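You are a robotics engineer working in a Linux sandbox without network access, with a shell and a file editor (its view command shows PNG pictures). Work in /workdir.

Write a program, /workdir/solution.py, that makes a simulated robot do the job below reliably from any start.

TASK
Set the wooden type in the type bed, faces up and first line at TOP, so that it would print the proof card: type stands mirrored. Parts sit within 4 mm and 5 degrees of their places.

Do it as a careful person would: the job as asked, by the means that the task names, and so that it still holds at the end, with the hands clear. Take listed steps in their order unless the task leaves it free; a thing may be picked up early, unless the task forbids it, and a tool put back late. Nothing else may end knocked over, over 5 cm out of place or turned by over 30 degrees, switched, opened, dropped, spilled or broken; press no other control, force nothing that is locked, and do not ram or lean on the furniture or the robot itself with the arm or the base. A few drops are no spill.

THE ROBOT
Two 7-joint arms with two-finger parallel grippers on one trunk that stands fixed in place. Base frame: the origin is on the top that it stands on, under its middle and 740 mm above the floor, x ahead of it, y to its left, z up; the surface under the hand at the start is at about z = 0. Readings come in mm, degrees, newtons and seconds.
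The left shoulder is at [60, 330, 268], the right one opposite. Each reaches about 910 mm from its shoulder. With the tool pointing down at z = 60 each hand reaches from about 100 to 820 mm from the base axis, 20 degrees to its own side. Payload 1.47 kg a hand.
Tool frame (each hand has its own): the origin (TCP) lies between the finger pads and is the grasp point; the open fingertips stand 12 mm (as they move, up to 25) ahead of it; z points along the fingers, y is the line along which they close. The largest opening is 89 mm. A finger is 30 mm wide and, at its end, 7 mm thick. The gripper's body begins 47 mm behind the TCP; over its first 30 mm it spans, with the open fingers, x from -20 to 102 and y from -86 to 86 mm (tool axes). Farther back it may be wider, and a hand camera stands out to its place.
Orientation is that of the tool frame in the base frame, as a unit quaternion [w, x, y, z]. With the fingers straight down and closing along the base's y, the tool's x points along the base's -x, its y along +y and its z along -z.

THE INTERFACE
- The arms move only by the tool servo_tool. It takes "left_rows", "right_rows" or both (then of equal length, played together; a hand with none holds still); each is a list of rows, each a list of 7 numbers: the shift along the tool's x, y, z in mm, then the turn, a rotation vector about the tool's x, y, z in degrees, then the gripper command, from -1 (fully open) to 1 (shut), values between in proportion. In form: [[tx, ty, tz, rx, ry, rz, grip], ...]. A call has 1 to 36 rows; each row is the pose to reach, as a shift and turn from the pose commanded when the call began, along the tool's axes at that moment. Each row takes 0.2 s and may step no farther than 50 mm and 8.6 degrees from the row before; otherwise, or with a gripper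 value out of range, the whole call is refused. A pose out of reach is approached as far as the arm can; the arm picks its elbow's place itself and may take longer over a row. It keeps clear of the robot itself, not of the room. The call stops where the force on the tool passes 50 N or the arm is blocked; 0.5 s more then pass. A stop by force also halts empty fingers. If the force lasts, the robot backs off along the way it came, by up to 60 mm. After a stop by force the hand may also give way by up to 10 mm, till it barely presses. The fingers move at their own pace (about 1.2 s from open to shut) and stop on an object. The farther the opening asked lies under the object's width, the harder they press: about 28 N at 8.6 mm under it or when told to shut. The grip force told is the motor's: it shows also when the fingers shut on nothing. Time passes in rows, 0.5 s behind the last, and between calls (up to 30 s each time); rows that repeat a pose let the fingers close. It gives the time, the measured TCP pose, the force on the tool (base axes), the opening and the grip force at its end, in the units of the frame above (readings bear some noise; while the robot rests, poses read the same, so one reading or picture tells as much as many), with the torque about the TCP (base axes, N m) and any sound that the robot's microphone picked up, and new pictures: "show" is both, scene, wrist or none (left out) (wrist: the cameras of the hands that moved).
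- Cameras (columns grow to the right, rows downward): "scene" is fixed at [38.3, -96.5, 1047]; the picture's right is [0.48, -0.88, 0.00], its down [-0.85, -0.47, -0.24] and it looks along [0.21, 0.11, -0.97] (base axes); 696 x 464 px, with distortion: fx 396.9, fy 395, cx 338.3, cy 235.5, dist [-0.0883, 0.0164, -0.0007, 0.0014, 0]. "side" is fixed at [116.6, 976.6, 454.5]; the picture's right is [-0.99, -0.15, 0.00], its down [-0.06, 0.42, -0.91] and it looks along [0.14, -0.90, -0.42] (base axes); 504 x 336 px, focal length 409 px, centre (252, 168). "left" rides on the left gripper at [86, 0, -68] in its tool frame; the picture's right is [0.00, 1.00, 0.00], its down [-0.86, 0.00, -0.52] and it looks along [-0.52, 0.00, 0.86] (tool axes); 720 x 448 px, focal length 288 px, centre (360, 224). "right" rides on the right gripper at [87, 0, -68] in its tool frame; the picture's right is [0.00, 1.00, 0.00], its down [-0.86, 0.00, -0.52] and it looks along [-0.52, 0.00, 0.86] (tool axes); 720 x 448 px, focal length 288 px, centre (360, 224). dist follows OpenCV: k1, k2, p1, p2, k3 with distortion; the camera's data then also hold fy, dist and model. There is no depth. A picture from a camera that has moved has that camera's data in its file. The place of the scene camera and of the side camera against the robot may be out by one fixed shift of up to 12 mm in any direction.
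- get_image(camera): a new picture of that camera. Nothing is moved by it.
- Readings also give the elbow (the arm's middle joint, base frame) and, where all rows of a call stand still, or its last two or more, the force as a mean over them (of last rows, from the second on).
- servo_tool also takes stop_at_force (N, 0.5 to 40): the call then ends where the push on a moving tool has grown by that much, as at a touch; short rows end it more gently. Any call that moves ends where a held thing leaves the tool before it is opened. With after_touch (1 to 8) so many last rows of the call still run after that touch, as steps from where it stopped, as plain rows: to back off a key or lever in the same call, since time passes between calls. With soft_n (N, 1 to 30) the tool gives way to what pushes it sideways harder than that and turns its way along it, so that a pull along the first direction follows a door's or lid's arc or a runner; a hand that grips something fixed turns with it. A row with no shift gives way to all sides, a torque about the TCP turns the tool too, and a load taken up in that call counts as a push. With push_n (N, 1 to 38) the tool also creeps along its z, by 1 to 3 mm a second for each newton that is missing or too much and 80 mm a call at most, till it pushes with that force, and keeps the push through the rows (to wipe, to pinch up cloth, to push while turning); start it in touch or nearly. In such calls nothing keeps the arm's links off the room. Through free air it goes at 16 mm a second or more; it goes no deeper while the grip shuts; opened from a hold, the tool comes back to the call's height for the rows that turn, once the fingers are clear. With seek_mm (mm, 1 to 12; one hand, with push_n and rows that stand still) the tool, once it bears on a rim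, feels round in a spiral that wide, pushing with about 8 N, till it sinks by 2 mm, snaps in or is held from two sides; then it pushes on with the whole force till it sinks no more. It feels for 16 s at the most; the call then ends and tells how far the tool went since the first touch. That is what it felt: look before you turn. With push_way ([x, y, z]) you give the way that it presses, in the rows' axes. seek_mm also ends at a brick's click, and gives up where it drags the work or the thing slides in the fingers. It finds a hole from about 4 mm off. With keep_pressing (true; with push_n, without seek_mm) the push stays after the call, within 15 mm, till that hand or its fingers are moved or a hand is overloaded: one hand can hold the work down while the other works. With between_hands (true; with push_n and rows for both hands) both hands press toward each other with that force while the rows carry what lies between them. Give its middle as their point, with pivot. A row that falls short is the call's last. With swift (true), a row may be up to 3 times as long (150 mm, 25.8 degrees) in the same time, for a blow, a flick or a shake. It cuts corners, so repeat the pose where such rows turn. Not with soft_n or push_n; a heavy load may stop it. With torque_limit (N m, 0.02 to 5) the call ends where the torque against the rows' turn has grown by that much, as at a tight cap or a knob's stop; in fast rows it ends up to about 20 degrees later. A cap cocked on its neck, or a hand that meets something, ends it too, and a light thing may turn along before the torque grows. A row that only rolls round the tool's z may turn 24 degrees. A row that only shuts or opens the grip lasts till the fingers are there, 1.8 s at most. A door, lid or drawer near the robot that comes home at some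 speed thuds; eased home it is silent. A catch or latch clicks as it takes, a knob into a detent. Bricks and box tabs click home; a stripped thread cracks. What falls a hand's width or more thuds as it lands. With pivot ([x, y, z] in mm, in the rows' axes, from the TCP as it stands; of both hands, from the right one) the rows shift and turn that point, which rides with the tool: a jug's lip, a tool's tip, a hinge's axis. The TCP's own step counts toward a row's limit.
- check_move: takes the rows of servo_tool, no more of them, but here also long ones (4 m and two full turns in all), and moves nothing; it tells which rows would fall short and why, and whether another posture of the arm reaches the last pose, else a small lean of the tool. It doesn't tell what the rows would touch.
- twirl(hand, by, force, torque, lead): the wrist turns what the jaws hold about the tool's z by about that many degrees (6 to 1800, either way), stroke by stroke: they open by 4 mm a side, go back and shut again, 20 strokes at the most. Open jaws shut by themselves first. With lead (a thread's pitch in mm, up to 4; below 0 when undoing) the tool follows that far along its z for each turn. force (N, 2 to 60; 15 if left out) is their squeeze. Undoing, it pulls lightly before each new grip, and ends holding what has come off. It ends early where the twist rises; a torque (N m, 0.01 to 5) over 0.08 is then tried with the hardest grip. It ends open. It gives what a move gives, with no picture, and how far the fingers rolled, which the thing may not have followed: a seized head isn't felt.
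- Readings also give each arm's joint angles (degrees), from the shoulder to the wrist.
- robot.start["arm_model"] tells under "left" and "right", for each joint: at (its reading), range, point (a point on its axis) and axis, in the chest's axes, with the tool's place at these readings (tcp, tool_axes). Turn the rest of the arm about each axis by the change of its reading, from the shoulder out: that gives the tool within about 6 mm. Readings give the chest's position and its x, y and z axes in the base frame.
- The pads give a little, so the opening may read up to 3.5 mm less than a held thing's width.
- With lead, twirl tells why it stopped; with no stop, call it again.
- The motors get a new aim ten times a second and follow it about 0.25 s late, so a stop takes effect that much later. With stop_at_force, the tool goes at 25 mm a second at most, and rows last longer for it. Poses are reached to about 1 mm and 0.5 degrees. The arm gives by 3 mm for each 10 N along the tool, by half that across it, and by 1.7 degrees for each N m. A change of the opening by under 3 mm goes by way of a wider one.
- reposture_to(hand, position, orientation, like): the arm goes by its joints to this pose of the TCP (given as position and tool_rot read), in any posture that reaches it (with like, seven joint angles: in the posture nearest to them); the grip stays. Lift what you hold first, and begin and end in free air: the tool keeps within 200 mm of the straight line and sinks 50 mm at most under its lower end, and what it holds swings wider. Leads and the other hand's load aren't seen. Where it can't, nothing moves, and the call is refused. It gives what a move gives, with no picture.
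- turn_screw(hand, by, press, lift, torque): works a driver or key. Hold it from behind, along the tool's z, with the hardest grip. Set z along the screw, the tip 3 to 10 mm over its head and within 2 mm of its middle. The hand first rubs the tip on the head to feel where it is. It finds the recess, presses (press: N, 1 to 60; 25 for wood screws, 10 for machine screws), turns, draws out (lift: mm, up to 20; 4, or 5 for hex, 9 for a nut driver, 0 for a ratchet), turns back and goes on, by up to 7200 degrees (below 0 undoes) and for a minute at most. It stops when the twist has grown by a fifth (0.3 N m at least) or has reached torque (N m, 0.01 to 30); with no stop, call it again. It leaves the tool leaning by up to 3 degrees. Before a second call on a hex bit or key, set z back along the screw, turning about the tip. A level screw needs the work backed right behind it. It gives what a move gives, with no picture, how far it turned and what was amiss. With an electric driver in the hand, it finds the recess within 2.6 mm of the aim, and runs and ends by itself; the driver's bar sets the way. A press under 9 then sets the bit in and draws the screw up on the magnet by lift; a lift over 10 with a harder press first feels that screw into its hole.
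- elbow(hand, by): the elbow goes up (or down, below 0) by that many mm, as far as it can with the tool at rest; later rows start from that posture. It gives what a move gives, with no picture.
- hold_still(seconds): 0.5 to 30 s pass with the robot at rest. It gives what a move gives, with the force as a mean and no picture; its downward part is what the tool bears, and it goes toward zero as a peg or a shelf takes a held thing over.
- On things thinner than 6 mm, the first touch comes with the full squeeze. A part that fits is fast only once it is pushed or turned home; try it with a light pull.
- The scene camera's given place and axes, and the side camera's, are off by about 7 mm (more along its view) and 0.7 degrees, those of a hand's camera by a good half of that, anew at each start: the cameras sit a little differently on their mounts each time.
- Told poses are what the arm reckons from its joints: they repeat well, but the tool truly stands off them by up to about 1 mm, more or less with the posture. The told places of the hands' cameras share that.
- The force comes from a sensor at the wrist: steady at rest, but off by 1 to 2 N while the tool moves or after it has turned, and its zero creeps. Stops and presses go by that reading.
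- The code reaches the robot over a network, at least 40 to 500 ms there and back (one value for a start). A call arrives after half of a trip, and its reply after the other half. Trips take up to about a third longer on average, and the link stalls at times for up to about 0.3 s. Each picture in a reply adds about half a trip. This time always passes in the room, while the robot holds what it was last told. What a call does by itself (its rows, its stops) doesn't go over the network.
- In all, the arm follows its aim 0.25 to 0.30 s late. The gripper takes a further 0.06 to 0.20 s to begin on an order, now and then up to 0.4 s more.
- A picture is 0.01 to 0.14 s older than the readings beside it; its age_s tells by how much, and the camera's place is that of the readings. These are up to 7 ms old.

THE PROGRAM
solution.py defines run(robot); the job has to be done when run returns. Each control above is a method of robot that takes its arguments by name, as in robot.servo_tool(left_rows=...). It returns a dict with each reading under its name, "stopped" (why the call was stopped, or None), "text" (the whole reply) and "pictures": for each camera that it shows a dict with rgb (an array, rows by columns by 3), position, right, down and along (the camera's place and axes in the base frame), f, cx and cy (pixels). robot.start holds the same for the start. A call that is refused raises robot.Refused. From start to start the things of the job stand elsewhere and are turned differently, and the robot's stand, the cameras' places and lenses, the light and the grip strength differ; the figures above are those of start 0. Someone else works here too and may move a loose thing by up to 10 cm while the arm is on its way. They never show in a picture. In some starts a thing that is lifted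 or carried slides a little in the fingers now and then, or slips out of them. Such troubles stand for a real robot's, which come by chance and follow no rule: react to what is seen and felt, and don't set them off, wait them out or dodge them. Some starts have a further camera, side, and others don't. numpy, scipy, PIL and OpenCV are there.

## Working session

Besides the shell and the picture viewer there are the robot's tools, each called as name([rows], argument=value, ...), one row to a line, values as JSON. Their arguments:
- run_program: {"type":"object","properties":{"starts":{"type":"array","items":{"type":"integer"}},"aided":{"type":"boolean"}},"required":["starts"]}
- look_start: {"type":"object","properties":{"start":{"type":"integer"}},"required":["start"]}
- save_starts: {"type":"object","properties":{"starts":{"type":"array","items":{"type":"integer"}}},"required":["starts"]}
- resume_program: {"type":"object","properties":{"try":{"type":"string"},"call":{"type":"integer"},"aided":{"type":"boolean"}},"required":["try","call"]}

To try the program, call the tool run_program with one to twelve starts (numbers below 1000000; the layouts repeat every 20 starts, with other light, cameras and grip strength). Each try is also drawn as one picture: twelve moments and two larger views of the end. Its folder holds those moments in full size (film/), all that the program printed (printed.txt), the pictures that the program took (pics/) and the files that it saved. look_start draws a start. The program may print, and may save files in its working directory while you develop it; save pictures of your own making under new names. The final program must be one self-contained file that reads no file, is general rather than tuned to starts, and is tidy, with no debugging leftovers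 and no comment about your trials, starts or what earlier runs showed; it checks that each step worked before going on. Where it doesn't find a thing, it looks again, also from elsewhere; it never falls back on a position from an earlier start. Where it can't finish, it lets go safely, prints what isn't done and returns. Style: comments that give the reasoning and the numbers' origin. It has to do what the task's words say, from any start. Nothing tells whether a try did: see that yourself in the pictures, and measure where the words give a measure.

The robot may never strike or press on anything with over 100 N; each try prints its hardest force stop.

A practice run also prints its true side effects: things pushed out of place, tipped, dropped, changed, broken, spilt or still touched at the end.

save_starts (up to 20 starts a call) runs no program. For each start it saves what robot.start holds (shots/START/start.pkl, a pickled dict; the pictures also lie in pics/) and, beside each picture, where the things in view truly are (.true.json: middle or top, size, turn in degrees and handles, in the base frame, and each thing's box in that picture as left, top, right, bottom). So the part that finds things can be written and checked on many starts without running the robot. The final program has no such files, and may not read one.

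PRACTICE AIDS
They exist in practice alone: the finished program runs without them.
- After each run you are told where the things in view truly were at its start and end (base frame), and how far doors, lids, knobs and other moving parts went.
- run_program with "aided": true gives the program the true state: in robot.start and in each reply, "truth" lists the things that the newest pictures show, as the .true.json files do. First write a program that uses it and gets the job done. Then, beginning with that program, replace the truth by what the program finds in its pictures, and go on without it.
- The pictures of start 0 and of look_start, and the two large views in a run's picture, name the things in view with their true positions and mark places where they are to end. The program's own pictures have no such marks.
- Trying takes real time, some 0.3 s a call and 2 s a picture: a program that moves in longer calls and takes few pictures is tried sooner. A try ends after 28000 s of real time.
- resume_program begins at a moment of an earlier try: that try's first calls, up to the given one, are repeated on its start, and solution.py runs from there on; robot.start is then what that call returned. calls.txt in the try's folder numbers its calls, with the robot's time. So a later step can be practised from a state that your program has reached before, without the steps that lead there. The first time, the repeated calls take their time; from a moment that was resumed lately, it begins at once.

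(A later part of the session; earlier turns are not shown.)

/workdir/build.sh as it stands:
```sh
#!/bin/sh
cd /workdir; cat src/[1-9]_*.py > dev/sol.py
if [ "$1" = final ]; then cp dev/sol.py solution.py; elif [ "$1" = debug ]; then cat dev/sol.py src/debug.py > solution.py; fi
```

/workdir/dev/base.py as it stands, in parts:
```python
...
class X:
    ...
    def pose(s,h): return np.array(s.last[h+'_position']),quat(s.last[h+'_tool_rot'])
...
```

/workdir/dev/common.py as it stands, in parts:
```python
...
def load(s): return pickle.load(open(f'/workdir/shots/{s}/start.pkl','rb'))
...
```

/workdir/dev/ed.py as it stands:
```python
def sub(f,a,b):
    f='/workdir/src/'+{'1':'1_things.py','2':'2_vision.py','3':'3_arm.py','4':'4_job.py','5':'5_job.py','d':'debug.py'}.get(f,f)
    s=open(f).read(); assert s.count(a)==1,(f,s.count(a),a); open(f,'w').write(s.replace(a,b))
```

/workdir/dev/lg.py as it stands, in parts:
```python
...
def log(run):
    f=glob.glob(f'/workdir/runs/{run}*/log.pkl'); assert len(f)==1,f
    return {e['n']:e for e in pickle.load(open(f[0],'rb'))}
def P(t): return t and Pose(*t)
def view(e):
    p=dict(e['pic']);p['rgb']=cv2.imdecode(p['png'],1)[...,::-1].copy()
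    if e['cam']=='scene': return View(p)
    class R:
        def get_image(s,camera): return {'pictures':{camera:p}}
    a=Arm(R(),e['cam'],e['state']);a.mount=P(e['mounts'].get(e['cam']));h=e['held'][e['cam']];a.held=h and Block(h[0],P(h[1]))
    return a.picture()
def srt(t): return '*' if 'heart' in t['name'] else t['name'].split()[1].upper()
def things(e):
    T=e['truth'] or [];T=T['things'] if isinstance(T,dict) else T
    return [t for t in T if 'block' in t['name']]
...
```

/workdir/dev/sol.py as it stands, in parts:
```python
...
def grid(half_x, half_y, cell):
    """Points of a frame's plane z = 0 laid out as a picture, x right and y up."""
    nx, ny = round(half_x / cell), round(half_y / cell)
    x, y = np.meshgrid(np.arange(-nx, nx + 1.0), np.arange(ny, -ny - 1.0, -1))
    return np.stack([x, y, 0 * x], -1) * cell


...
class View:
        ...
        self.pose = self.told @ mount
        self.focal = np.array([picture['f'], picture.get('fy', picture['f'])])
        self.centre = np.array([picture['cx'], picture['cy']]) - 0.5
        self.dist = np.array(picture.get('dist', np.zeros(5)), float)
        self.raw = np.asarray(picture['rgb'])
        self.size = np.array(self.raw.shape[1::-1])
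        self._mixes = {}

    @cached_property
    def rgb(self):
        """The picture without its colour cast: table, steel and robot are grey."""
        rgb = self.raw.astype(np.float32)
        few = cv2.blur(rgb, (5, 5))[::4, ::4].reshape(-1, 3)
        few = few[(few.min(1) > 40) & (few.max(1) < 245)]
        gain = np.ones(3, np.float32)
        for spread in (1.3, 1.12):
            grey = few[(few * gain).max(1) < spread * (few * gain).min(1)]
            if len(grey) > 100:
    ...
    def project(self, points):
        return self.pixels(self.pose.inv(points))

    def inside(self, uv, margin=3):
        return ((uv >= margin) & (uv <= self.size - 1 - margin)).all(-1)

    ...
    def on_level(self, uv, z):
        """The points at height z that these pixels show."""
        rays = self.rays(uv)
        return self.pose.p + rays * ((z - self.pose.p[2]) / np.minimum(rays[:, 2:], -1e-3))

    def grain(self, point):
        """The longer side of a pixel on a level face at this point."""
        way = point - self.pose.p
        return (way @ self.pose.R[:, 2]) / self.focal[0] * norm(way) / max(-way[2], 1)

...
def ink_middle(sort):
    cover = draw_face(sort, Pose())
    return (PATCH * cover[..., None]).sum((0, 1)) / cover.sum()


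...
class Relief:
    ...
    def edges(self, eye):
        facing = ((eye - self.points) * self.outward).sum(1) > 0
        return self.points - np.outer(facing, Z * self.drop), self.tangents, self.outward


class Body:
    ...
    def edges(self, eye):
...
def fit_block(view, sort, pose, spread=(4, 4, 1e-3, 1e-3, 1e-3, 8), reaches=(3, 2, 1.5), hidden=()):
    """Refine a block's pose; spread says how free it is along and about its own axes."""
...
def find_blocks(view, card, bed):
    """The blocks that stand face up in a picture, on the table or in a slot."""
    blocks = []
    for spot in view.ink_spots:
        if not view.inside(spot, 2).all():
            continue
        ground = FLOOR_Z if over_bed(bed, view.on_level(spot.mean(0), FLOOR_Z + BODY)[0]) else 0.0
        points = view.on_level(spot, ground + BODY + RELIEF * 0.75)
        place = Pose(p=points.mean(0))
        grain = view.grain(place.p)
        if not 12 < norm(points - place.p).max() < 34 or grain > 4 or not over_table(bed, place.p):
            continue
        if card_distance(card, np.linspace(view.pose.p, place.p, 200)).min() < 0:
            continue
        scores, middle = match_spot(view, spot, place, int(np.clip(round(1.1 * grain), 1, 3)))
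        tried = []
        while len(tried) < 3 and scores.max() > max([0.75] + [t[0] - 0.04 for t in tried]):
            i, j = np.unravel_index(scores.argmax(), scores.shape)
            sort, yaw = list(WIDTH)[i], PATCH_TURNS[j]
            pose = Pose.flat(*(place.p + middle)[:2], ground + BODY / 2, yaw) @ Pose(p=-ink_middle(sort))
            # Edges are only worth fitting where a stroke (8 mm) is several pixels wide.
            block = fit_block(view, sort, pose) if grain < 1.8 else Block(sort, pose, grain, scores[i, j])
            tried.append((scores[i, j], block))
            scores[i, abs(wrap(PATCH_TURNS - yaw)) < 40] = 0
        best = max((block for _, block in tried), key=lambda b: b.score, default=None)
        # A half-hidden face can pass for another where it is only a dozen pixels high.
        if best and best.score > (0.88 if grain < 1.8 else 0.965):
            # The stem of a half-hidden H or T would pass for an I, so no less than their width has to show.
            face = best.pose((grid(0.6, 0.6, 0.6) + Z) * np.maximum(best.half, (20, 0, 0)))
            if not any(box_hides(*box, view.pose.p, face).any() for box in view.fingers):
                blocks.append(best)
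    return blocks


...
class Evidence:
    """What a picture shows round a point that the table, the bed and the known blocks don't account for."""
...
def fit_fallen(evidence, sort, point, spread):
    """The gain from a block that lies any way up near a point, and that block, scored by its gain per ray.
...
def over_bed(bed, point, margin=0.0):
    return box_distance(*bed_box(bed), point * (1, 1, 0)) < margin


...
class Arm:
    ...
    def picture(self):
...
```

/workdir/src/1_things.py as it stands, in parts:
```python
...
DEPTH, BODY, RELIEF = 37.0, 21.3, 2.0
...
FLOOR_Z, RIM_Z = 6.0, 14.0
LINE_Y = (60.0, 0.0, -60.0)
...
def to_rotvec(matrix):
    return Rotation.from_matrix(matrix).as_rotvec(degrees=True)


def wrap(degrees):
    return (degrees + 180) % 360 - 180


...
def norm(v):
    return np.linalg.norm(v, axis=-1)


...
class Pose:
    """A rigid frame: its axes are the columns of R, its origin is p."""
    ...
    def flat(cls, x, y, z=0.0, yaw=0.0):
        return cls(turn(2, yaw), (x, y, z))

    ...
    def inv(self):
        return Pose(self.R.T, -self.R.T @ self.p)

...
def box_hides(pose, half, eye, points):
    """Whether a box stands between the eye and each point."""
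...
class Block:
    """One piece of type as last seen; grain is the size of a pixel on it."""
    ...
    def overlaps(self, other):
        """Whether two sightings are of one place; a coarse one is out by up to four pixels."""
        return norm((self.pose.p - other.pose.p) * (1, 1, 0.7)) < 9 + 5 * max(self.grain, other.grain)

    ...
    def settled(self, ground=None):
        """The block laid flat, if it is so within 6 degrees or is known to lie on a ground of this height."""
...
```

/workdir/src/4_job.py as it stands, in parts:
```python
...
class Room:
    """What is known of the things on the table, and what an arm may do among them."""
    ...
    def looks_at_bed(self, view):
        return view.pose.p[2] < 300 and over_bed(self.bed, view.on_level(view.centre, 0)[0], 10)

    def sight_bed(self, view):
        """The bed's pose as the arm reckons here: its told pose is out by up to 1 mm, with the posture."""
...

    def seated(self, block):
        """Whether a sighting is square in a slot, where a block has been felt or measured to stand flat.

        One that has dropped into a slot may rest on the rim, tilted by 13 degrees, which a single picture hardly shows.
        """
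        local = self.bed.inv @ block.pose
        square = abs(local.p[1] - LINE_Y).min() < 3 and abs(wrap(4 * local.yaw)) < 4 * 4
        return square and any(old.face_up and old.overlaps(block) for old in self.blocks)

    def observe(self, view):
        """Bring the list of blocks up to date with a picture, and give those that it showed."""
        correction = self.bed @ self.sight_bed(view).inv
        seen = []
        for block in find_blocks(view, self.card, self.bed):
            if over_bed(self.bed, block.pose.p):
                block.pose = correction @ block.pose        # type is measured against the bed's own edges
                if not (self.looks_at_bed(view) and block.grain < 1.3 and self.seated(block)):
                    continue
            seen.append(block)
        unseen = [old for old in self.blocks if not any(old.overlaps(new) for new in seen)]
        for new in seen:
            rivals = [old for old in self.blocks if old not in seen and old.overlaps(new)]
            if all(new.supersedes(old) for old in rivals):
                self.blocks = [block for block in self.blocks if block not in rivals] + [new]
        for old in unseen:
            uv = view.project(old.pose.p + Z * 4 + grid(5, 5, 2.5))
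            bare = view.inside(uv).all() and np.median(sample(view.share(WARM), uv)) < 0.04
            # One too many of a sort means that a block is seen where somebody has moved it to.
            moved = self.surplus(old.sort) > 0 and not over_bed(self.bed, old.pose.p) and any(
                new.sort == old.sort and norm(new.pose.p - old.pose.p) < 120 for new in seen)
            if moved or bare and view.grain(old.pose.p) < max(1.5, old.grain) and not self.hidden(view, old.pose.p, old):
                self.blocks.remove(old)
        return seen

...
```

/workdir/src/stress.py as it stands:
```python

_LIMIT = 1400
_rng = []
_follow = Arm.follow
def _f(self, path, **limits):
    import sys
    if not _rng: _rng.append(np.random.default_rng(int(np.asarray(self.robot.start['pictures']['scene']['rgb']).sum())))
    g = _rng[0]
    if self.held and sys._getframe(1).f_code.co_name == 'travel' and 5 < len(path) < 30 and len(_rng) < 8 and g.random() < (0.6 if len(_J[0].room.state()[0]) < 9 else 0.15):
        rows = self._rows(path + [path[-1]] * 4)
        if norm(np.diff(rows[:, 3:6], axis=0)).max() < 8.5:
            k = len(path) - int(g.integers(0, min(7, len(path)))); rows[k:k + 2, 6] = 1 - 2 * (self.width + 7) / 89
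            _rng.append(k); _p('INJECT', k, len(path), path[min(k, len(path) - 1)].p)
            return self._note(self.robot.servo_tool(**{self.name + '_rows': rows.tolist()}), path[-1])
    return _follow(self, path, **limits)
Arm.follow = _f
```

```bash
cd /workdir/dev; python - <<'E'
from ed import sub
sub('4','''    def seated(self, block):
        """Whether a sighting is square in a slot, where a block has been felt or measured to stand flat.

        One that has dropped into a slot may rest on the rim, tilted by 13 degrees, which a single picture hardly shows.
        """
        local = self.bed.inv @ block.pose
        square = abs(local.p[1] - LINE_Y).min() < 3 and abs(wrap(4 * local.yaw)) < 4 * 4
        return square and any(old.face_up and old.overlaps(block) for old in self.blocks)
''','''    def sight_type(self, view):
        """Blocks that were felt or measured to stand flat in the bed, as a picture shows them against its edges.

        No new ones are accepted there: a block that has dropped into a slot may
        rest on the rim, tilted by 13 degrees, and a single picture hardly shows that.
        """
        if not self.looks_at_bed(view):
            return
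        as_seen = self.sight_bed(view) @ self.bed.inv
        for old in self.blocks:
            if old.face_up and over_bed(self.bed, old.pose.p) and view.grain(old.pose.p) < 1.3 and view.shows(old):
                # It may have been pushed along its line since.
                fits = (fit_block(view, old.sort, as_seen @ old.pose @ Pose(p=X * x)) for x in (0, 3, -3, 6, -6))
                new = next((fit for fit in fits if fit.score > 0.9), None)
                if new:
                    yield Block(new.sort, as_seen.inv @ new.pose, new.grain, new.score)
''')
sub('4','''        correction = self.bed @ self.sight_bed(view).inv
        seen = []
        for block in find_blocks(view, self.card, self.bed):
            if over_bed(self.bed, block.pose.p):
                block.pose = correction @ block.pose        # type is measured against the bed's own edges
                if not (self.looks_at_bed(view) and block.grain < 1.3 and self.seated(block)):
                    continue
            seen.append(block)
''','''        seen = find_blocks(view, self.card, self.bed) + list(self.sight_type(view))
''')
sub('2','''    """The blocks that stand face up in a picture, on the table or in a slot."""
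    blocks = []
    for spot in view.ink_spots:
        if not view.inside(spot, 2).all():
            continue
        ground = FLOOR_Z if over_bed(bed, view.on_level(spot.mean(0), FLOOR_Z + BODY)[0]) else 0.0
        points = view.on_level(spot, ground + BODY + RELIEF * 0.75)
''','''    """The blocks that stand face up on the table in a picture."""
    blocks = []
    for spot in view.ink_spots:
        if not view.inside(spot, 2).all() or over_bed(bed, view.on_level(spot.mean(0), FLOOR_Z + BODY)[0]):
            continue
        points = view.on_level(spot, BODY + RELIEF * 0.75)
''')
sub('2','ground + BODY / 2, yaw) @ Pose(p=-ink_middle(sort))','BODY / 2, yaw) @ Pose(p=-ink_middle(sort))')
sub('2','''        if best and best.score > (0.88 if grain < 1.8 else 0.965):
            # The stem of a half-hidden H or T would pass for an I, so no less than their width has to show.
            face = best.pose((grid(0.6, 0.6, 0.6) + Z) * np.maximum(best.half, (20, 0, 0)))
            if not any(box_hides(*box, view.pose.p, face).any() for box in view.fingers):
                blocks.append(best)
''','''        if best and best.score > (0.88 if grain < 1.8 else 0.965) and view.shows(best):
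            blocks.append(best)
''')
sub('2','''    @cached_property
    def ink_spots(self):''','''    def shows(self, block):
        """Whether the fingers leave a face free, and no less than 24 mm of it: the stem of an H or T looks like an I."""
        face = block.pose((grid(0.6, 0.6, 0.6) + Z) * np.maximum(block.half, (20, 0, 0)))
        return not any(box_hides(*box, self.pose.p, face).any() for box in self.fingers)

    @cached_property
    def ink_spots(self):''')
E
cd ..; ./build.sh; cd dev; cat > t14.py <<'E'
# tracking of set type against truth
from lg import *
import sys,collections
rows=[]
for run in sys.argv[2:]:
    L=log(run)
    for n,e in L.items():
        if e['cam']=='scene' or not e['mounts'][e['cam']] or not e['truth']: continue
        v=view(e);R=Room([]);R.bed=P(e['bed']);R.card=P(e['card']);R.lines=('CRAFT','WITH*','HEART')
        R.blocks=[Block(s,P(p),g) for s,p,g in e['blocks']]
        R.blocks=[b.settled() if b.face_up else b for b in R.blocks]
        if not R.looks_at_bed(v): continue
        S=list(R.sight_type(v));T=things(e)
        for old in R.blocks:
            if old.face_up and over_bed(R.bed, old.pose.p) and v.grain(old.pose.p) < 1.3 and v.shows(old):
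                new=[b for b in S if b.sort==old.sort and b.overlaps(old)]
                t=min([t for t in T if srt(t)==old.sort],key=lambda t:norm(np.array(t['centre'])-old.pose.p),default=None)
                if not t or norm(np.array(t['centre'])-old.pose.p)>30: continue
                ins=v.inside(v.project(old.pose((grid(1,1,1)+Z)*(old.half+Z)))).all()
                b=new[0] if new else None
                loc=b and R.bed.inv@b.pose
                rows.append((run,n,old.sort,v.grain(old.pose.p),ins,t.get('tilt') or 0,t['centre'][2],b and (b.score,*(b.pose.p-t['centre'])[:2],(loc.p[1]+30)%60-30,wrap(4*loc.yaw)/4)))
pickle.dump(rows,open(sys.argv[1],'wb'))
E
time (python t14.py /tmp/a.pkl 015_start115 014_start101 010_start20 010_start28 015_start110 014_start52 014_start112 014_start107 & python t14.py /tmp/b.pkl 015_start114 015_start116 015_start117 014_start100 014_start104 014_start105 014_start108 014_start109 ; wait) 2>&1 | tail
cat > t14b.py <<'E'
import pickle,numpy as np,collections
np.set_printoptions(suppress=True,precision=2,linewidth=190)
R=pickle.load(open('/tmp/a.pkl','rb'))+pickle.load(open('/tmp/b.pkl','rb'))
F=[r for r in R if r[5]<3 and r[6]<19 and r[4]]
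print(len(F))
for lo,hi in((0,0.6),(0.6,0.8),(0.8,1.0),(1.0,1.3)):
    G=[r for r in F if lo<=r[3]<hi];a=np.array([r[7] for r in G if r[7]]);print(lo,hi,len(a),len(G),'mean',a.mean(0),'sd',a.std(0),'max',abs(a).max(0),'p99',np.percentile(abs(a),99,axis=0))
print(collections.Counter((r[0][-3:],r[2]) for r in F if not r[7] and r[3]<0.9))
for r in R:
    if r[5]>=3 and r[7]: print(r[0][-3:],r[1],r[2],f'g{r[3]:.2f}',r[5],r[6],np.array(r[7]))
print(sum(r[5]>=3 for r in R))
E
python t14b.py
```

```text
2880
0 0.6 825 826 mean [0.98 0.08 0.05 0.12 0.04] sd [0.01 0.62 0.67 0.27 0.25] max [0.99 1.97 2.25 1.1  1.56] p99 [0.99 1.5  1.83 0.64 0.84]
0.6 0.8 1178 1184 mean [0.97 0.05 0.05 0.1  0.02] sd [0.01 0.62 0.68 0.3  0.38] max [0.99 1.96 2.38 1.2  2.41] p99 [0.99 1.55 1.88 0.82 1.54]
0.8 1.0 480 493 mean [0.96 0.05 0.1  0.13 0.11] sd [0.02 0.66 0.74 0.39 0.46] max [0.99 2.27 2.09 1.33 2.6 ] p99 [0.98 1.56 1.88 1.15 1.85]
1.0 1.3 363 377 mean [0.96 0.02 0.02 0.1  0.04] sd [0.02 0.67 0.76 0.44 0.52] max [0.99 2.02 2.75 1.48 3.23] p99 [0.98 1.73 2.07 1.27 1.77]
Counter({('110', '*'): 2, ('117', 'E'): 2, ('101', 'E'): 1, ('t20', 'I'): 1, ('t28', 'T'): 1, ('116', 'I'): 1, ('104', 'I'): 1})
115 365 A g0.90 13 21.0 [ 0.96  0.91 -0.16  2.03  0.26]
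115 372 A g0.62 13 21.0 [ 0.95  0.65  0.9   1.77 -3.08]
115 385 A g0.88 13 21.0 [ 0.97  1.09  0.54  2.21 -1.33]
115 392 A g0.56 13 21.0 [ 0.96  0.87  0.25  2.   -1.06]
20
real	0m27.461s
user	0m50.150s
sys	0m0.430s
```

```bash
cd /workdir/dev; python - <<'E'
from ed import sub
sub('4','''        """Blocks that were felt or measured to stand flat in the bed, as a picture shows them against its edges.

        No new ones are accepted there: a block that has dropped into a slot may
        rest on the rim, tilted by 13 degrees, and a single picture hardly shows that.
        """''','''        """Blocks that were felt or measured to stand flat in a slot, as a picture shows them against the bed's edges.

        No new ones are accepted there: a block that has dropped into a slot may rest on
        the rim, tilted by 13 degrees, and then only seems about 2 mm out of its line.
        """''')
sub('4','''                new = next((fit for fit in fits if fit.score > 0.9), None)
                if new:
                    yield Block(new.sort, as_seen.inv @ new.pose, new.grain, new.score)
''','''                new = next((fit for fit in fits if fit.score > 0.9), None)
                if new and abs(bed.inv(new.pose.p)[1] - LINE_Y).min() < 1.5:
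                    yield Block(new.sort, as_seen.inv @ new.pose, new.grain, new.score)
''')
sub('4','''        as_seen = self.sight_bed(view) @ self.bed.inv
''','''        bed = self.sight_bed(view)
        as_seen = bed @ self.bed.inv
''')
E
cd ..; ./build.sh; cd dev; cat > t15.py <<'E'
# examine on flat type amid the forme
from lg import *
import sys,re
for run in sys.argv[1:]:
    L=log(run);tr=open(glob.glob(f'/workdir/runs/{run}*/trace.txt')[0]).read().split('\n');pics=[]
    for l in tr:
        m=re.match(r'   #(\d+) pic',l)
        if m: pics.append(int(m[1]))
        if l.startswith('examine'):
            pt=np.array(l.split('[')[1].split(']')[0].split(),float);E=[L[n] for n in pics[-3:]];e=E[-1]
            R=Room([]);R.bed=P(e['bed']);R.card=P(e['card']);R.lines=('CRAFT','WITH*','HEART')
            nxt=L[min(n for n in L if n>pics[-1])]
            R.blocks=[Block(s,P(p),g) for s,p,g in e['blocks']]
            h=[h for h in nxt['held'].values() if h]
            views=[view(x) for x in E]
            for v in views: v.pose=R.bed@R.sight_bed(v).inv@v.pose
            for b in [b for b in R.blocks if b.face_up and over_bed(R.bed,b.pose.p) and 40<norm((b.pose.p-pt)[:2])<75][:2]:
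                others=[o for o in R.blocks if o is not b];point=b.pose.p+(5,-5,0)
                for radius in (65,42):
                    ev=[Evidence(v,point,radius,R.bed,R.lines,others) for v in views]
                    _,f=fit_fallen(ev,b.sort,point,(radius-35)/2 if radius<50 else 4);point=f.pose.p
                print(run[-3:],pics[-1],b.sort,f.pose.p-b.pose.p,to_rotvec(b.pose.R.T@f.pose.R).round(0),round(f.score,2),f.settled().face_up,flush=True)
E
time (python t15.py 015_start115 015_start110 015_start111 & python t15.py 015_start116 015_start117 015_start113; wait)
```

```text
115 375 T [ 0.22  0.07 -0.54] [ 1.  2. -1.] 0.76 True
116 208 H [0.31 0.11 0.14] [-0.  1. -0.] 0.75 True
116 332 H [ 0.65 -0.44  0.35] [ 2. -1. -1.] 0.79 True
115 375 R [0.05 0.41 0.96] [1. 2. 0.] 0.67 True
116 332 * [0.45 0.5  0.52] [ 5.  3. -1.] 0.76 True
115 395 T [-0.1  -0.23 -0.34] [ 0.  1. -1.] 0.77 True
116 382 T [-0.03  0.46  0.08] [1. 2. 0.] 0.65 True
115 395 C [ 0.07 -0.18  0.55] [0. 2. 2.] 0.65 True
116 382 * [0.41 0.52 0.2 ] [ 3.  2. -1.] 0.75 True
110 374 F [-0.65 -1.65  0.19] [-0. -6.  0.] 0.72 False
110 398 T [0.04 0.03 0.16] [-1.  2.  2.] 0.69 True
116 404 H [-0.26 -0.04 -0.35] [   0.   -2. -180.] 0.71 True
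110 398 H [ 0.76 -0.38  0.27] [-2.  2.  1.] 0.64 True
111 209 C [-0.06  0.45  0.48] [-1. -0. -0.] 0.74 True
116 404 I [ 1.08 -0.61 -0.29] [ 4. -1.  0.] 0.81 True
111 209 T [-0.09 -0.19  0.74] [-1.  2. -1.] 0.71 True
116 419 * [-0.21  0.27  0.59] [-1. -2.  0.] 0.8 True
111 388 T [-0.4   0.52  0.6 ] [-3. -1.  2.] 0.78 True
117 173 H [0.55 0.62 0.07] [  -2.   -0. -178.] 0.69 True
111 388 F [ 0.31 -0.5   0.08] [ 1. -2.  1.] 0.64 True
117 241 C [ 0.44  0.56 -0.94] [2. 0. 1.] 0.63 True
111 423 R [-0.07 -0.42 -0.05] [-1.  1. -1.] 0.7 True
117 241 T [-0.    1.46  0.22] [ 1.  4. -1.] 0.71 True
111 423 E [ 0.86 -0.03  0.83] [-1. -1. -1.] 0.75 True
117 275 T [-0.31  0.5   0.43] [ 1. -2.  0.] 0.72 True
117 275 F [0.12 0.75 0.44] [0. 0. 0.] 0.63 True
117 417 T [-0.08 -0.72  0.33] [-1.  3. -1.] 0.7 True
117 417 H [0.24 0.04 0.31] [ 0. -1.  0.] 0.69 True
113 179 T [-0.45 -1.7   0.41] [ 3. -3. -1.] 0.76 True
113 266 C [-0.63 -0.02 -0.18] [-0.  1. -0.] 0.72 True
113 349 E [-0.01 -0.35  0.2 ] [ 0. -2.  0.] 0.75 True
113 349 * [-1.25  1.51 -0.07] [-5.  1. -0.] 0.82 True
real	0m37.834s
user	0m59.101s
sys	0m2.657s
```

```bash
cd /workdir; sed -i 's/k = len(path) - int(g.integers(0, min(7, len(path))));/k = len(path) - int(g.integers(0, min(7, len(path)))) * (g.random() < 0.35);/; s/len(_rng) < 8/len(_rng) < 7/' src/stress.py; ./build.sh debug; cat src/stress.py >> solution.py; python -c "import solution"
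```

```text
(no output)
```

run_program(starts=[115,101,118,120,121,122,123,124,125,126], aided=true)

```text
start 115: the program ran to its end; ended at 1130 s after 589 calls; force stops 0; side effects: none; picture: runs/016_start115/film.png
truly, at the start (base frame, mm): letter c type block middle [184.0, -233.0, 12.0], turned 179.0 degrees; letter r type block middle [233.0, 183.0, 12.0], turned 150.0 degrees; letter a type block middle [442.0, -368.0, 12.0], turned -77.0 degrees; letter f type block middle [212.0, -574.0, 12.0], turned -106.0 degrees; letter t type block middle [463.0, -16.0, 12.0], turned -21.0 degrees; letter w type block middle [337.0, 111.0, 12.0], turned -141.0 degrees; letter i type block middle [145.0, -546.0, 12.0], turned 12.0 degrees; letter t type block middle [467.0, -229.0, 12.0], turned -56.0 degrees; letter h type block middle [129.0, -25.0, 12.0], turned 58.0 degrees; heart type block middle [433.0, 68.0, 12.0], turned -70.0 degrees; letter h type block middle [180.0, -436.0, 12.0], turned -152.0 degrees; letter e type block middle [474.0, -131.0, 12.0], turned 0.0 degrees; letter a type block middle [197.0, -32.0, 12.0], turned 2.0 degrees; letter r type block middle [313.0, 31.0, 12.0], turned -163.0 degrees; letter t type block middle [249.0, -326.0, 12.0], turned 28.0 degrees; proof card middle [598.0, -135.0, 107.0], turned -91.0 degrees
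truly, at the end (base frame, mm): letter c type block middle [389.0, -231.0, 18.0], turned -90.0 degrees; letter r type block middle [389.0, -199.0, 18.0], turned -90.0 degrees; letter a type block middle [389.0, -166.0, 18.0], turned -90.0 degrees; letter f type block middle [389.0, -134.0, 18.0], turned -90.0 degrees; letter t type block middle [389.0, -107.0, 18.0], turned -90.0 degrees; letter w type block middle [329.0, -227.0, 18.0], turned -90.0 degrees; letter i type block middle [329.0, -196.0, 18.0], turned 90.0 degrees; letter t type block middle [269.0, -107.0, 18.0], turned -90.0 degrees; letter h type block middle [329.0, -144.0, 18.0], turned -90.0 degrees; heart type block middle [329.0, -108.0, 18.0], turned -90.0 degrees; letter h type block middle [269.0, -232.0, 18.0], turned -90.0 degrees; letter e type block middle [269.0, -202.0, 18.0], turned -90.0 degrees; letter a type block middle [269.0, -171.0, 18.0], turned -90.0 degrees; letter r type block middle [269.0, -137.0, 18.0], turned -90.0 degrees; letter t type block middle [329.0, -174.0, 18.0], turned -90.0 degrees
The proof reads: CRAFT / WITH(heart) / HEART
The R has slipped out of the fingers.
The A has slipped out of the fingers.
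The A has slipped out of the fingers.
The A has slipped out of the fingers.
The A has slipped out of the fingers.
The A has slipped out of the fingers.
All lines are set and proofread.
EVAL worst 1.7 mm 0.0 deg 
real 1153 s; BED (328.3, -170.9, -90.02)

start 101: the program ran to its end; ended at 916 s after 550 calls; force stops 0; side effects: none; picture: runs/016_start101/film.png
truly, at the start (base frame, mm): letter c type block middle [250.0, -144.0, 12.0], turned 63.0 degrees; letter r type block middle [170.0, 477.0, 12.0], turned -79.0 degrees; letter a type block middle [462.0, -88.0, 12.0], turned 40.0 degrees; letter f type block middle [353.0, -64.0, 12.0], turned 95.0 degrees; letter t type block middle [366.0, 342.0, 12.0], turned -71.0 degrees; letter w type block middle [218.0, 318.0, 12.0], turned -152.0 degrees; letter i type block middle [185.0, 21.0, 12.0], turned -102.0 degrees; letter t type block middle [95.0, -195.0, 12.0], turned 17.0 degrees; letter h type block middle [419.0, 287.0, 12.0], turned -180.0 degrees; heart type block middle [430.0, 478.0, 12.0], turned -174.0 degrees; letter h type block middle [139.0, -74.0, 12.0], turned 119.0 degrees; letter e type block middle [153.0, 148.0, 12.0], turned 124.0 degrees; letter a type block middle [353.0, 492.0, 12.0], turned 66.0 degrees; letter r type block middle [515.0, 414.0, 12.0], turned -160.0 degrees; letter t type block middle [259.0, -284.0, 12.0], turned -43.0 degrees; proof card middle [599.0, 131.0, 107.0], turned -92.0 degrees
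truly, at the end (base frame, mm): letter c type block middle [389.0, 69.0, 18.0], turned -90.0 degrees; letter r type block middle [269.0, 163.0, 18.0], turned -90.0 degrees; letter a type block middle [269.0, 129.0, 18.0], turned -90.0 degrees; letter f type block middle [389.0, 165.0, 18.0], turned -90.0 degrees; letter t type block middle [389.0, 193.0, 18.0], turned -90.0 degrees; letter w type block middle [329.0, 73.0, 18.0], turned -90.0 degrees; letter i type block middle [329.0, 104.0, 18.0], turned -90.0 degrees; letter t type block middle [329.0, 126.0, 18.0], turned -90.0 degrees; letter h type block middle [329.0, 156.0, 18.0], turned -90.0 degrees; heart type block middle [329.0, 192.0, 18.0], turned -90.0 degrees; letter h type block middle [269.0, 68.0, 18.0], turned -90.0 degrees; letter e type block middle [269.0, 98.0, 18.0], turned -90.0 degrees; letter a type block middle [389.0, 134.0, 18.0], turned -90.0 degrees; letter r type block middle [389.0, 101.0, 18.0], turned -90.0 degrees; letter t type block middle [269.0, 193.0, 18.0], turned -90.0 degrees
The proof reads: CRAFT / WITH(heart) / HEART
The E has slipped out of the fingers.
The C has slipped out of the fingers.
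The C has slipped out of the fingers.
The A has slipped out of the fingers.
The T has slipped out of the fingers.
The I has slipped out of the fingers.
The R has slipped out of the fingers.
The A has slipped out of the fingers.
All lines are set and proofread.
EVAL worst 1.7 mm 0.4 deg 
real 944 s; BED (328.6, 129.9, -89.63)

start 118: the program ran to its end; ended at 1068 s after 565 calls; force stops 0; side effects: none; picture: runs/016_start118/film.png
truly, at the start (base frame, mm): letter c type block middle [326.0, -177.0, 12.0], turned 27.0 degrees; letter r type block middle [459.0, 385.0, 12.0], turned 179.0 degrees; letter a type block middle [547.0, -174.0, 12.0], turned -46.0 degrees; letter f type block middle [192.0, -225.0, 12.0], turned 12.0 degrees; letter t type block middle [414.0, 228.0, 12.0], turned 68.0 degrees; letter w type block middle [267.0, 495.0, 12.0], turned 17.0 degrees; letter i type block middle [192.0, -359.0, 12.0], turned -141.0 degrees; letter t type block middle [200.0, -147.0, 12.0], turned 79.0 degrees; letter h type block middle [417.0, 301.0, 12.0], turned -162.0 degrees; heart type block middle [355.0, 350.0, 12.0], turned -66.0 degrees; letter h type block middle [442.0, -159.0, 12.0], turned -169.0 degrees; letter e type block middle [169.0, 33.0, 12.0], turned -64.0 degrees; letter a type block middle [154.0, -39.0, 12.0], turned 64.0 degrees; letter r type block middle [484.0, 81.0, 12.0], turned 78.0 degrees; letter t type block middle [345.0, -282.0, 12.0], turned 38.0 degrees; proof card middle [614.0, 66.0, 107.0], turned -91.0 degrees
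truly, at the end (base frame, mm): letter c type block middle [389.0, -31.0, 18.0], turned -90.0 degrees; letter r type block middle [269.0, 63.0, 18.0], turned -90.0 degrees; letter a type block middle [389.0, 34.0, 18.0], turned -90.0 degrees; letter f type block middle [389.0, 66.0, 18.0], turned -90.0 degrees; letter t type block middle [269.0, 93.0, 18.0], turned -90.0 degrees; letter w type block middle [329.0, -28.0, 18.0], turned -90.0 degrees; letter i type block middle [329.0, 4.0, 18.0], turned -90.0 degrees; letter t type block middle [329.0, 26.0, 18.0], turned -90.0 degrees; letter h type block middle [329.0, 56.0, 18.0], turned -90.0 degrees; heart type block middle [329.0, 92.0, 18.0], turned -90.0 degrees; letter h type block middle [269.0, -32.0, 18.0], turned -90.0 degrees; letter e type block middle [269.0, -2.0, 18.0], turned -90.0 degrees; letter a type block middle [269.0, 29.0, 18.0], turned -90.0 degrees; letter r type block middle [389.0, 1.0, 18.0], turned -90.0 degrees; letter t type block middle [389.0, 93.0, 18.0], turned -90.0 degrees
The proof reads: CRAFT / WITH(heart) / HEART
The H has slipped out of the fingers.
The H has slipped out of the fingers.
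The H has slipped out of the fingers.
The H has slipped out of the fingers.
The H has slipped out of the fingers.
The H has slipped out of the fingers.
All lines are set and proofread.
EVAL worst 1.2 mm 0.5 deg 
real 1098 s; BED (329.1, 29.7, -90.5)

start 120: the program ran to its end; ended at 1122 s after 587 calls; force stops 0; side effects: none; picture: runs/016_start120/film.png
truly, at the start (base frame, mm): letter c type block middle [114.0, -95.0, 12.0], turned 162.0 degrees; letter r type block middle [552.0, 415.0, 12.0], turned -176.0 degrees; letter a type block middle [264.0, -257.0, 12.0], turned -93.0 degrees; letter f type block middle [385.0, -190.0, 12.0], turned -124.0 degrees; letter t type block middle [435.0, 397.0, 12.0], turned 105.0 degrees; letter w type block middle [378.0, 329.0, 12.0], turned 9.0 degrees; letter i type block middle [135.0, 40.0, 12.0], turned -116.0 degrees; letter t type block middle [497.0, -133.0, 12.0], turned 158.0 degrees; letter h type block middle [428.0, 489.0, 12.0], turned 172.0 degrees; heart type block middle [175.0, 388.0, 12.0], turned 106.0 degrees; letter h type block middle [536.0, 15.0, 12.0], turned 78.0 degrees; letter e type block middle [204.0, 315.0, 12.0], turned 52.0 degrees; letter a type block middle [290.0, 336.0, 12.0], turned -36.0 degrees; letter r type block middle [114.0, 500.0, 12.0], turned 97.0 degrees; letter t type block middle [162.0, -270.0, 12.0], turned 96.0 degrees; proof card middle [625.0, 210.0, 107.0], turned -90.0 degrees
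truly, at the end (base frame, mm): letter c type block middle [389.0, 69.0, 18.0], turned -90.0 degrees; letter r type block middle [269.0, 163.0, 18.0], turned -90.0 degrees; letter a type block middle [389.0, 135.0, 18.0], turned -90.0 degrees; letter f type block middle [389.0, 166.0, 18.0], turned -90.0 degrees; letter t type block middle [269.0, 193.0, 18.0], turned -90.0 degrees; letter w type block middle [329.0, 73.0, 18.0], turned -90.0 degrees; letter i type block middle [329.0, 104.0, 18.0], turned -90.0 degrees; letter t type block middle [389.0, 193.0, 18.0], turned -90.0 degrees; letter h type block middle [269.0, 68.0, 18.0], turned -90.0 degrees; heart type block middle [329.0, 192.0, 18.0], turned -90.0 degrees; letter h type block middle [329.0, 156.0, 18.0], turned -90.0 degrees; letter e type block middle [269.0, 98.0, 18.0], turned -90.0 degrees; letter a type block middle [269.0, 129.0, 18.0], turned -90.0 degrees; letter r type block middle [389.0, 101.0, 18.0], turned -90.0 degrees; letter t type block middle [329.0, 126.0, 18.0], turned -90.0 degrees
The proof reads: CRAFT / WITH(heart) / HEART
The E has slipped out of the fingers.
The E has slipped out of the fingers.
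The A has slipped out of the fingers.
The A has slipped out of the fingers.
The (heart) has slipped out of the fingers.
The H has slipped out of the fingers.
All lines are set and proofread.
EVAL worst 1.3 mm 0.4 deg 
real 1147 s; BED (328.7, 129.9, -89.57)

start 121: the program ran to its end; ended at 804 s after 461 calls; force stops 0; side effects: none; picture: runs/016_start121/film.png
truly, at the start (base frame, mm): letter c type block middle [250.0, -144.0, 12.0], turned 63.0 degrees; letter r type block middle [170.0, 477.0, 12.0], turned -79.0 degrees; letter a type block middle [462.0, -88.0, 12.0], turned 40.0 degrees; letter f type block middle [353.0, -64.0, 12.0], turned 95.0 degrees; letter t type block middle [366.0, 342.0, 12.0], turned -71.0 degrees; letter w type block middle [218.0, 318.0, 12.0], turned -152.0 degrees; letter i type block middle [185.0, 21.0, 12.0], turned -102.0 degrees; letter t type block middle [95.0, -195.0, 12.0], turned 17.0 degrees; letter h type block middle [419.0, 287.0, 12.0], turned -180.0 degrees; heart type block middle [430.0, 478.0, 12.0], turned -174.0 degrees; letter h type block middle [139.0, -74.0, 12.0], turned 119.0 degrees; letter e type block middle [153.0, 148.0, 12.0], turned 124.0 degrees; letter a type block middle [353.0, 492.0, 12.0], turned 66.0 degrees; letter r type block middle [515.0, 414.0, 12.0], turned -160.0 degrees; letter t type block middle [259.0, -284.0, 12.0], turned -43.0 degrees; proof card middle [599.0, 131.0, 107.0], turned -92.0 degrees
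truly, at the end (base frame, mm): letter c type block middle [389.0, 69.0, 18.0], turned -90.0 degrees; letter r type block middle [269.0, 163.0, 18.0], turned -90.0 degrees; letter a type block middle [269.0, 130.0, 18.0], turned -90.0 degrees; letter f type block middle [389.0, 166.0, 18.0], turned -90.0 degrees; letter t type block middle [389.0, 193.0, 18.0], turned -90.0 degrees; letter w type block middle [329.0, 73.0, 18.0], turned -90.0 degrees; letter i type block middle [329.0, 104.0, 18.0], turned -90.0 degrees; letter t type block middle [329.0, 126.0, 18.0], turned -90.0 degrees; letter h type block middle [269.0, 68.0, 18.0], turned -90.0 degrees; heart type block middle [329.0, 192.0, 18.0], turned -90.0 degrees; letter h type block middle [329.0, 156.0, 18.0], turned -90.0 degrees; letter e type block middle [269.0, 98.0, 18.0], turned -90.0 degrees; letter a type block middle [389.0, 136.0, 18.0], turned -90.0 degrees; letter r type block middle [389.0, 102.0, 18.0], turned -90.0 degrees; letter t type block middle [269.0, 193.0, 18.0], turned -90.0 degrees
The proof reads: CRAFT / WITH(heart) / HEART
The H has slipped out of the fingers.
The R has slipped out of the fingers.
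The F has slipped out of the fingers.
The E has slipped out of the fingers.
The T has slipped out of the fingers.
The T has slipped out of the fingers.
All lines are set and proofread.
EVAL worst 1.0 mm 0.1 deg 
real 771 s; BED (328.7, 130.2, -89.93)

start 122: the program ran to its end; ended at 937 s after 542 calls; force stops 0; side effects: none; picture: runs/016_start122/film.png
truly, at the start (base frame, mm): letter c type block middle [151.0, -189.0, 12.0], turned -42.0 degrees; letter r type block middle [146.0, 97.0, 12.0], turned 15.0 degrees; letter a type block middle [386.0, -429.0, 12.0], turned -27.0 degrees; letter f type block middle [225.0, -171.0, 12.0], turned 8.0 degrees; letter t type block middle [476.0, -189.0, 12.0], turned -54.0 degrees; letter w type block middle [391.0, 220.0, 12.0], turned 70.0 degrees; letter i type block middle [311.0, -178.0, 12.0], turned 123.0 degrees; letter t type block middle [156.0, -109.0, 12.0], turned -82.0 degrees; letter h type block middle [294.0, 210.0, 12.0], turned 121.0 degrees; heart type block middle [339.0, 333.0, 12.0], turned 52.0 degrees; letter h type block middle [354.0, -253.0, 12.0], turned -36.0 degrees; letter e type block middle [376.0, 156.0, 12.0], turned -5.0 degrees; letter a type block middle [470.0, 160.0, 12.0], turned -141.0 degrees; letter r type block middle [460.0, 288.0, 12.0], turned 125.0 degrees; letter t type block middle [386.0, -166.0, 12.0], turned -67.0 degrees; proof card middle [616.0, -45.0, 107.0], turned -91.0 degrees
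truly, at the end (base frame, mm): letter c type block middle [389.0, -81.0, 18.0], turned -90.0 degrees; letter r type block middle [269.0, 13.0, 18.0], turned -90.0 degrees; letter a type block middle [389.0, -15.0, 18.0], turned -90.0 degrees; letter f type block middle [389.0, 16.0, 18.0], turned -90.0 degrees; letter t type block middle [329.0, -24.0, 18.0], turned -90.0 degrees; letter w type block middle [329.0, -78.0, 18.0], turned -90.0 degrees; letter i type block middle [329.0, -46.0, 18.0], turned 90.0 degrees; letter t type block middle [269.0, 43.0, 18.0], turned -90.0 degrees; letter h type block middle [329.0, 6.0, 18.0], turned -90.0 degrees; heart type block middle [329.0, 42.0, 18.0], turned -90.0 degrees; letter h type block middle [269.0, -82.0, 18.0], turned -90.0 degrees; letter e type block middle [269.0, -52.0, 18.0], turned -90.0 degrees; letter a type block middle [269.0, -21.0, 18.0], turned -90.0 degrees; letter r type block middle [389.0, -49.0, 18.0], turned -90.0 degrees; letter t type block middle [389.0, 43.0, 18.0], turned -90.0 degrees
The proof reads: CRAFT / WITH(heart) / HEART
The W has slipped out of the fingers.
The W has slipped out of the fingers.
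The E has slipped out of the fingers.
The E has slipped out of the fingers.
The E has slipped out of the fingers.
The E has slipped out of the fingers.
All lines are set and proofread.
EVAL worst 1.2 mm 0.3 deg 
real 923 s; BED (328.8, -20.0, -90.26)

start 123: the program ran to its end; ended at 1063 s after 568 calls; force stops 0; side effects: none; picture: runs/016_start123/film.png
truly, at the start (base frame, mm): letter c type block middle [302.0, -182.0, 12.0], turned 28.0 degrees; letter r type block middle [402.0, 436.0, 12.0], turned 166.0 degrees; letter a type block middle [239.0, -261.0, 12.0], turned 119.0 degrees; letter f type block middle [270.0, -38.0, 12.0], turned 55.0 degrees; letter t type block middle [493.0, 222.0, 12.0], turned 36.0 degrees; letter w type block middle [243.0, 503.0, 12.0], turned 104.0 degrees; letter i type block middle [298.0, -333.0, 12.0], turned -34.0 degrees; letter t type block middle [43.0, -103.0, 12.0], turned -28.0 degrees; letter h type block middle [218.0, 300.0, 12.0], turned 105.0 degrees; heart type block middle [166.0, 173.0, 12.0], turned -163.0 degrees; letter h type block middle [506.0, -238.0, 12.0], turned -40.0 degrees; letter e type block middle [498.0, 331.0, 12.0], turned 74.0 degrees; letter a type block middle [334.0, 317.0, 12.0], turned -8.0 degrees; letter r type block middle [605.0, 316.0, 12.0], turned -163.0 degrees; letter t type block middle [402.0, -82.0, 12.0], turned -19.0 degrees; proof card middle [575.0, 15.0, 107.0], turned -88.0 degrees
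truly, at the end (base frame, mm): letter c type block middle [389.0, 69.0, 18.0], turned -90.0 degrees; letter r type block middle [269.0, 163.0, 18.0], turned -90.0 degrees; letter a type block middle [269.0, 130.0, 18.0], turned -90.0 degrees; letter f type block middle [389.0, 166.0, 18.0], turned -90.0 degrees; letter t type block middle [329.0, 126.0, 18.0], turned -90.0 degrees; letter w type block middle [329.0, 73.0, 18.0], turned -90.0 degrees; letter i type block middle [329.0, 104.0, 18.0], turned -90.0 degrees; letter t type block middle [269.0, 193.0, 18.0], turned -90.0 degrees; letter h type block middle [329.0, 156.0, 18.0], turned -90.0 degrees; heart type block middle [329.0, 192.0, 18.0], turned -90.0 degrees; letter h type block middle [269.0, 68.0, 18.0], turned -90.0 degrees; letter e type block middle [269.0, 98.0, 18.0], turned -90.0 degrees; letter a type block middle [389.0, 135.0, 18.0], turned -90.0 degrees; letter r type block middle [389.0, 101.0, 18.0], turned -90.0 degrees; letter t type block middle [389.0, 193.0, 18.0], turned -90.0 degrees
The proof reads: CRAFT / WITH(heart) / HEART
The T has slipped out of the fingers.
The T has slipped out of the fingers.
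The R has slipped out of the fingers.
The R has slipped out of the fingers.
The H has slipped out of the fingers.
The E has slipped out of the fingers.
The H has slipped out of the fingers.
All lines are set and proofread.
EVAL worst 1.1 mm 0.1 deg 
real 1031 s; BED (328.9, 130.3, -90.07)

start 124: the program ran to its end; ended at 1096 s after 627 calls; force stops 0; side effects: none; picture: runs/016_start124/film.png
truly, at the start (base frame, mm): letter c type block middle [116.0, -233.0, 12.0], turned -173.0 degrees; letter r type block middle [187.0, 537.0, 12.0], turned -80.0 degrees; letter a type block middle [387.0, -71.0, 12.0], turned 152.0 degrees; letter f type block middle [193.0, -156.0, 12.0], turned 70.0 degrees; letter t type block middle [434.0, 467.0, 12.0], turned -37.0 degrees; letter w type block middle [280.0, 297.0, 12.0], turned 142.0 degrees; letter i type block middle [366.0, -138.0, 12.0], turned -46.0 degrees; letter t type block middle [600.0, -77.0, 12.0], turned 39.0 degrees; letter h type block middle [157.0, 422.0, 12.0], turned 124.0 degrees; heart type block middle [543.0, 367.0, 12.0], turned -149.0 degrees; letter h type block middle [396.0, -302.0, 12.0], turned 36.0 degrees; letter e type block middle [470.0, 215.0, 12.0], turned -10.0 degrees; letter a type block middle [207.0, -11.0, 12.0], turned 155.0 degrees; letter r type block middle [311.0, 441.0, 12.0], turned 179.0 degrees; letter t type block middle [322.0, -52.0, 12.0], turned 90.0 degrees; proof card middle [595.0, 167.0, 107.0], turned -87.0 degrees
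truly, at the end (base frame, mm): letter c type block middle [389.0, 69.0, 18.0], turned -90.0 degrees; letter r type block middle [389.0, 101.0, 18.0], turned -90.0 degrees; letter a type block middle [389.0, 134.0, 18.0], turned -90.0 degrees; letter f type block middle [389.0, 165.0, 18.0], turned -90.0 degrees; letter t type block middle [269.0, 193.0, 18.0], turned -90.0 degrees; letter w type block middle [329.0, 73.0, 18.0], turned -90.0 degrees; letter i type block middle [329.0, 104.0, 18.0], turned -90.0 degrees; letter t type block middle [329.0, 126.0, 18.0], turned -90.0 degrees; letter h type block middle [329.0, 156.0, 18.0], turned -90.0 degrees; heart type block middle [329.0, 192.0, 18.0], turned -90.0 degrees; letter h type block middle [269.0, 68.0, 18.0], turned -90.0 degrees; letter e type block middle [269.0, 98.0, 18.0], turned -90.0 degrees; letter a type block middle [269.0, 129.0, 18.0], turned -90.0 degrees; letter r type block middle [269.0, 163.0, 18.0], turned -90.0 degrees; letter t type block middle [389.0, 193.0, 18.0], turned -90.0 degrees
The proof reads: CRAFT / WITH(heart) / HEART
The T has slipped out of the fingers.
The T has slipped out of the fingers.
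The H has slipped out of the fingers.
The E has slipped out of the fingers.
The E has slipped out of the fingers.
The (heart) has slipped out of the fingers.
The H has slipped out of the fingers.
The H has slipped out of the fingers.
The I has slipped out of the fingers.
The I has slipped out of the fingers.
All lines are set and proofread.
EVAL worst 1.0 mm 0.3 deg 
real 1058 s; BED (329.0, 130.0, -90.28)

start 125: the program ran to its end; ended at 1032 s after 501 calls; force stops 0; side effects: none; picture: runs/016_start125/film.png
truly, at the start (base frame, mm): letter c type block middle [385.0, 180.0, 12.0], turned 173.0 degrees; letter r type block middle [429.0, 296.0, 12.0], turned 35.0 degrees; letter a type block middle [435.0, -170.0, 12.0], turned -169.0 degrees; letter f type block middle [564.0, -256.0, 12.0], turned 70.0 degrees; letter t type block middle [479.0, 194.0, 12.0], turned 126.0 degrees; letter w type block middle [334.0, 326.0, 12.0], turned 135.0 degrees; letter i type block middle [166.0, -80.0, 12.0], turned -44.0 degrees; letter t type block middle [122.0, -236.0, 12.0], turned -49.0 degrees; letter h type block middle [516.0, 407.0, 12.0], turned 19.0 degrees; heart type block middle [289.0, 196.0, 12.0], turned 91.0 degrees; letter h type block middle [248.0, -217.0, 12.0], turned -37.0 degrees; letter e type block middle [210.0, 204.0, 12.0], turned -84.0 degrees; letter a type block middle [346.0, 402.0, 12.0], turned -3.0 degrees; letter r type block middle [83.0, 59.0, 12.0], turned 41.0 degrees; letter t type block middle [491.0, 17.0, 12.0], turned -121.0 degrees; proof card middle [621.0, 70.0, 107.0], turned -87.0 degrees
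truly, at the end (base frame, mm): letter c type block middle [389.0, -31.0, 18.0], turned -90.0 degrees; letter r type block middle [269.0, 63.0, 18.0], turned -90.0 degrees; letter a type block middle [269.0, 29.0, 18.0], turned -90.0 degrees; letter f type block middle [389.0, 66.0, 18.0], turned -90.0 degrees; letter t type block middle [329.0, 26.0, 18.0], turned -90.0 degrees; letter w type block middle [329.0, -27.0, 18.0], turned -90.0 degrees; letter i type block middle [329.0, 4.0, 18.0], turned -90.0 degrees; letter t type block middle [269.0, 93.0, 18.0], turned -90.0 degrees; letter h type block middle [329.0, 56.0, 18.0], turned -90.0 degrees; heart type block middle [329.0, 92.0, 18.0], turned -90.0 degrees; letter h type block middle [269.0, -32.0, 18.0], turned -90.0 degrees; letter e type block middle [269.0, -2.0, 18.0], turned -90.0 degrees; letter a type block middle [389.0, 34.0, 18.0], turned -90.0 degrees; letter r type block middle [389.0, 1.0, 18.0], turned -90.0 degrees; letter t type block middle [389.0, 93.0, 18.0], turned -90.0 degrees
The proof reads: CRAFT / WITH(heart) / HEART
The H has slipped out of the fingers.
The A has slipped out of the fingers.
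The R has slipped out of the fingers.
The R has slipped out of the fingers.
The R has slipped out of the fingers.
The R has slipped out of the fingers.
All lines are set and proofread.
EVAL worst 1.6 mm 0.3 deg 
real 952 s; BED (328.5, 30.2, -89.75)

start 126: the program ran to its end; ended at 847 s after 484 calls; force stops 0; side effects: none; picture: runs/016_start126/film.png
truly, at the start (base frame, mm): letter c type block middle [543.0, -367.0, 12.0], turned 82.0 degrees; letter r type block middle [166.0, -164.0, 12.0], turned 62.0 degrees; letter a type block middle [172.0, -530.0, 12.0], turned 11.0 degrees; letter f type block middle [410.0, -295.0, 12.0], turned -62.0 degrees; letter t type block middle [115.0, 161.0, 12.0], turned -92.0 degrees; letter w type block middle [368.0, 179.0, 12.0], turned 170.0 degrees; letter i type block middle [303.0, -576.0, 12.0], turned -113.0 degrees; letter t type block middle [179.0, -358.0, 12.0], turned -47.0 degrees; letter h type block middle [192.0, 166.0, 12.0], turned -154.0 degrees; heart type block middle [354.0, 15.0, 12.0], turned 8.0 degrees; letter h type block middle [190.0, -238.0, 12.0], turned -89.0 degrees; letter e type block middle [227.0, 46.0, 12.0], turned 87.0 degrees; letter a type block middle [143.0, 87.0, 12.0], turned -127.0 degrees; letter r type block middle [157.0, -64.0, 12.0], turned 54.0 degrees; letter t type block middle [310.0, -456.0, 12.0], turned 61.0 degrees; proof card middle [603.0, -125.0, 107.0], turned -97.0 degrees
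truly, at the end (base frame, mm): letter c type block middle [389.0, -231.0, 18.0], turned -90.0 degrees; letter r type block middle [269.0, -137.0, 18.0], turned -90.0 degrees; letter a type block middle [269.0, -171.0, 18.0], turned -90.0 degrees; letter f type block middle [389.0, -134.0, 18.0], turned -90.0 degrees; letter t type block middle [269.0, -107.0, 18.0], turned -90.0 degrees; letter w type block middle [329.0, -228.0, 18.0], turned -90.0 degrees; letter i type block middle [329.0, -196.0, 18.0], turned -90.0 degrees; letter t type block middle [329.0, -174.0, 18.0], turned -90.0 degrees; letter h type block middle [329.0, -144.0, 18.0], turned -90.0 degrees; heart type block middle [329.0, -108.0, 18.0], turned -90.0 degrees; letter h type block middle [269.0, -232.0, 18.0], turned -90.0 degrees; letter e type block middle [269.0, -202.0, 18.0], turned -90.0 degrees; letter a type block middle [389.0, -165.0, 18.0], turned -90.0 degrees; letter r type block middle [389.0, -199.0, 18.0], turned -90.0 degrees; letter t type block middle [389.0, -107.0, 18.0], turned -90.0 degrees
The proof reads: CRAFT / WITH(heart) / HEART
The H has slipped out of the fingers.
The H has slipped out of the fingers.
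The C has slipped out of the fingers.
The H has slipped out of the fingers.
The H has slipped out of the fingers.
The T has slipped out of the fingers.
The T has slipped out of the fingers.
The T has slipped out of the fingers.
All lines are set and proofread.
EVAL worst 1.6 mm 0.3 deg 
real 816 s; BED (329.4, -169.6, -89.72)
```

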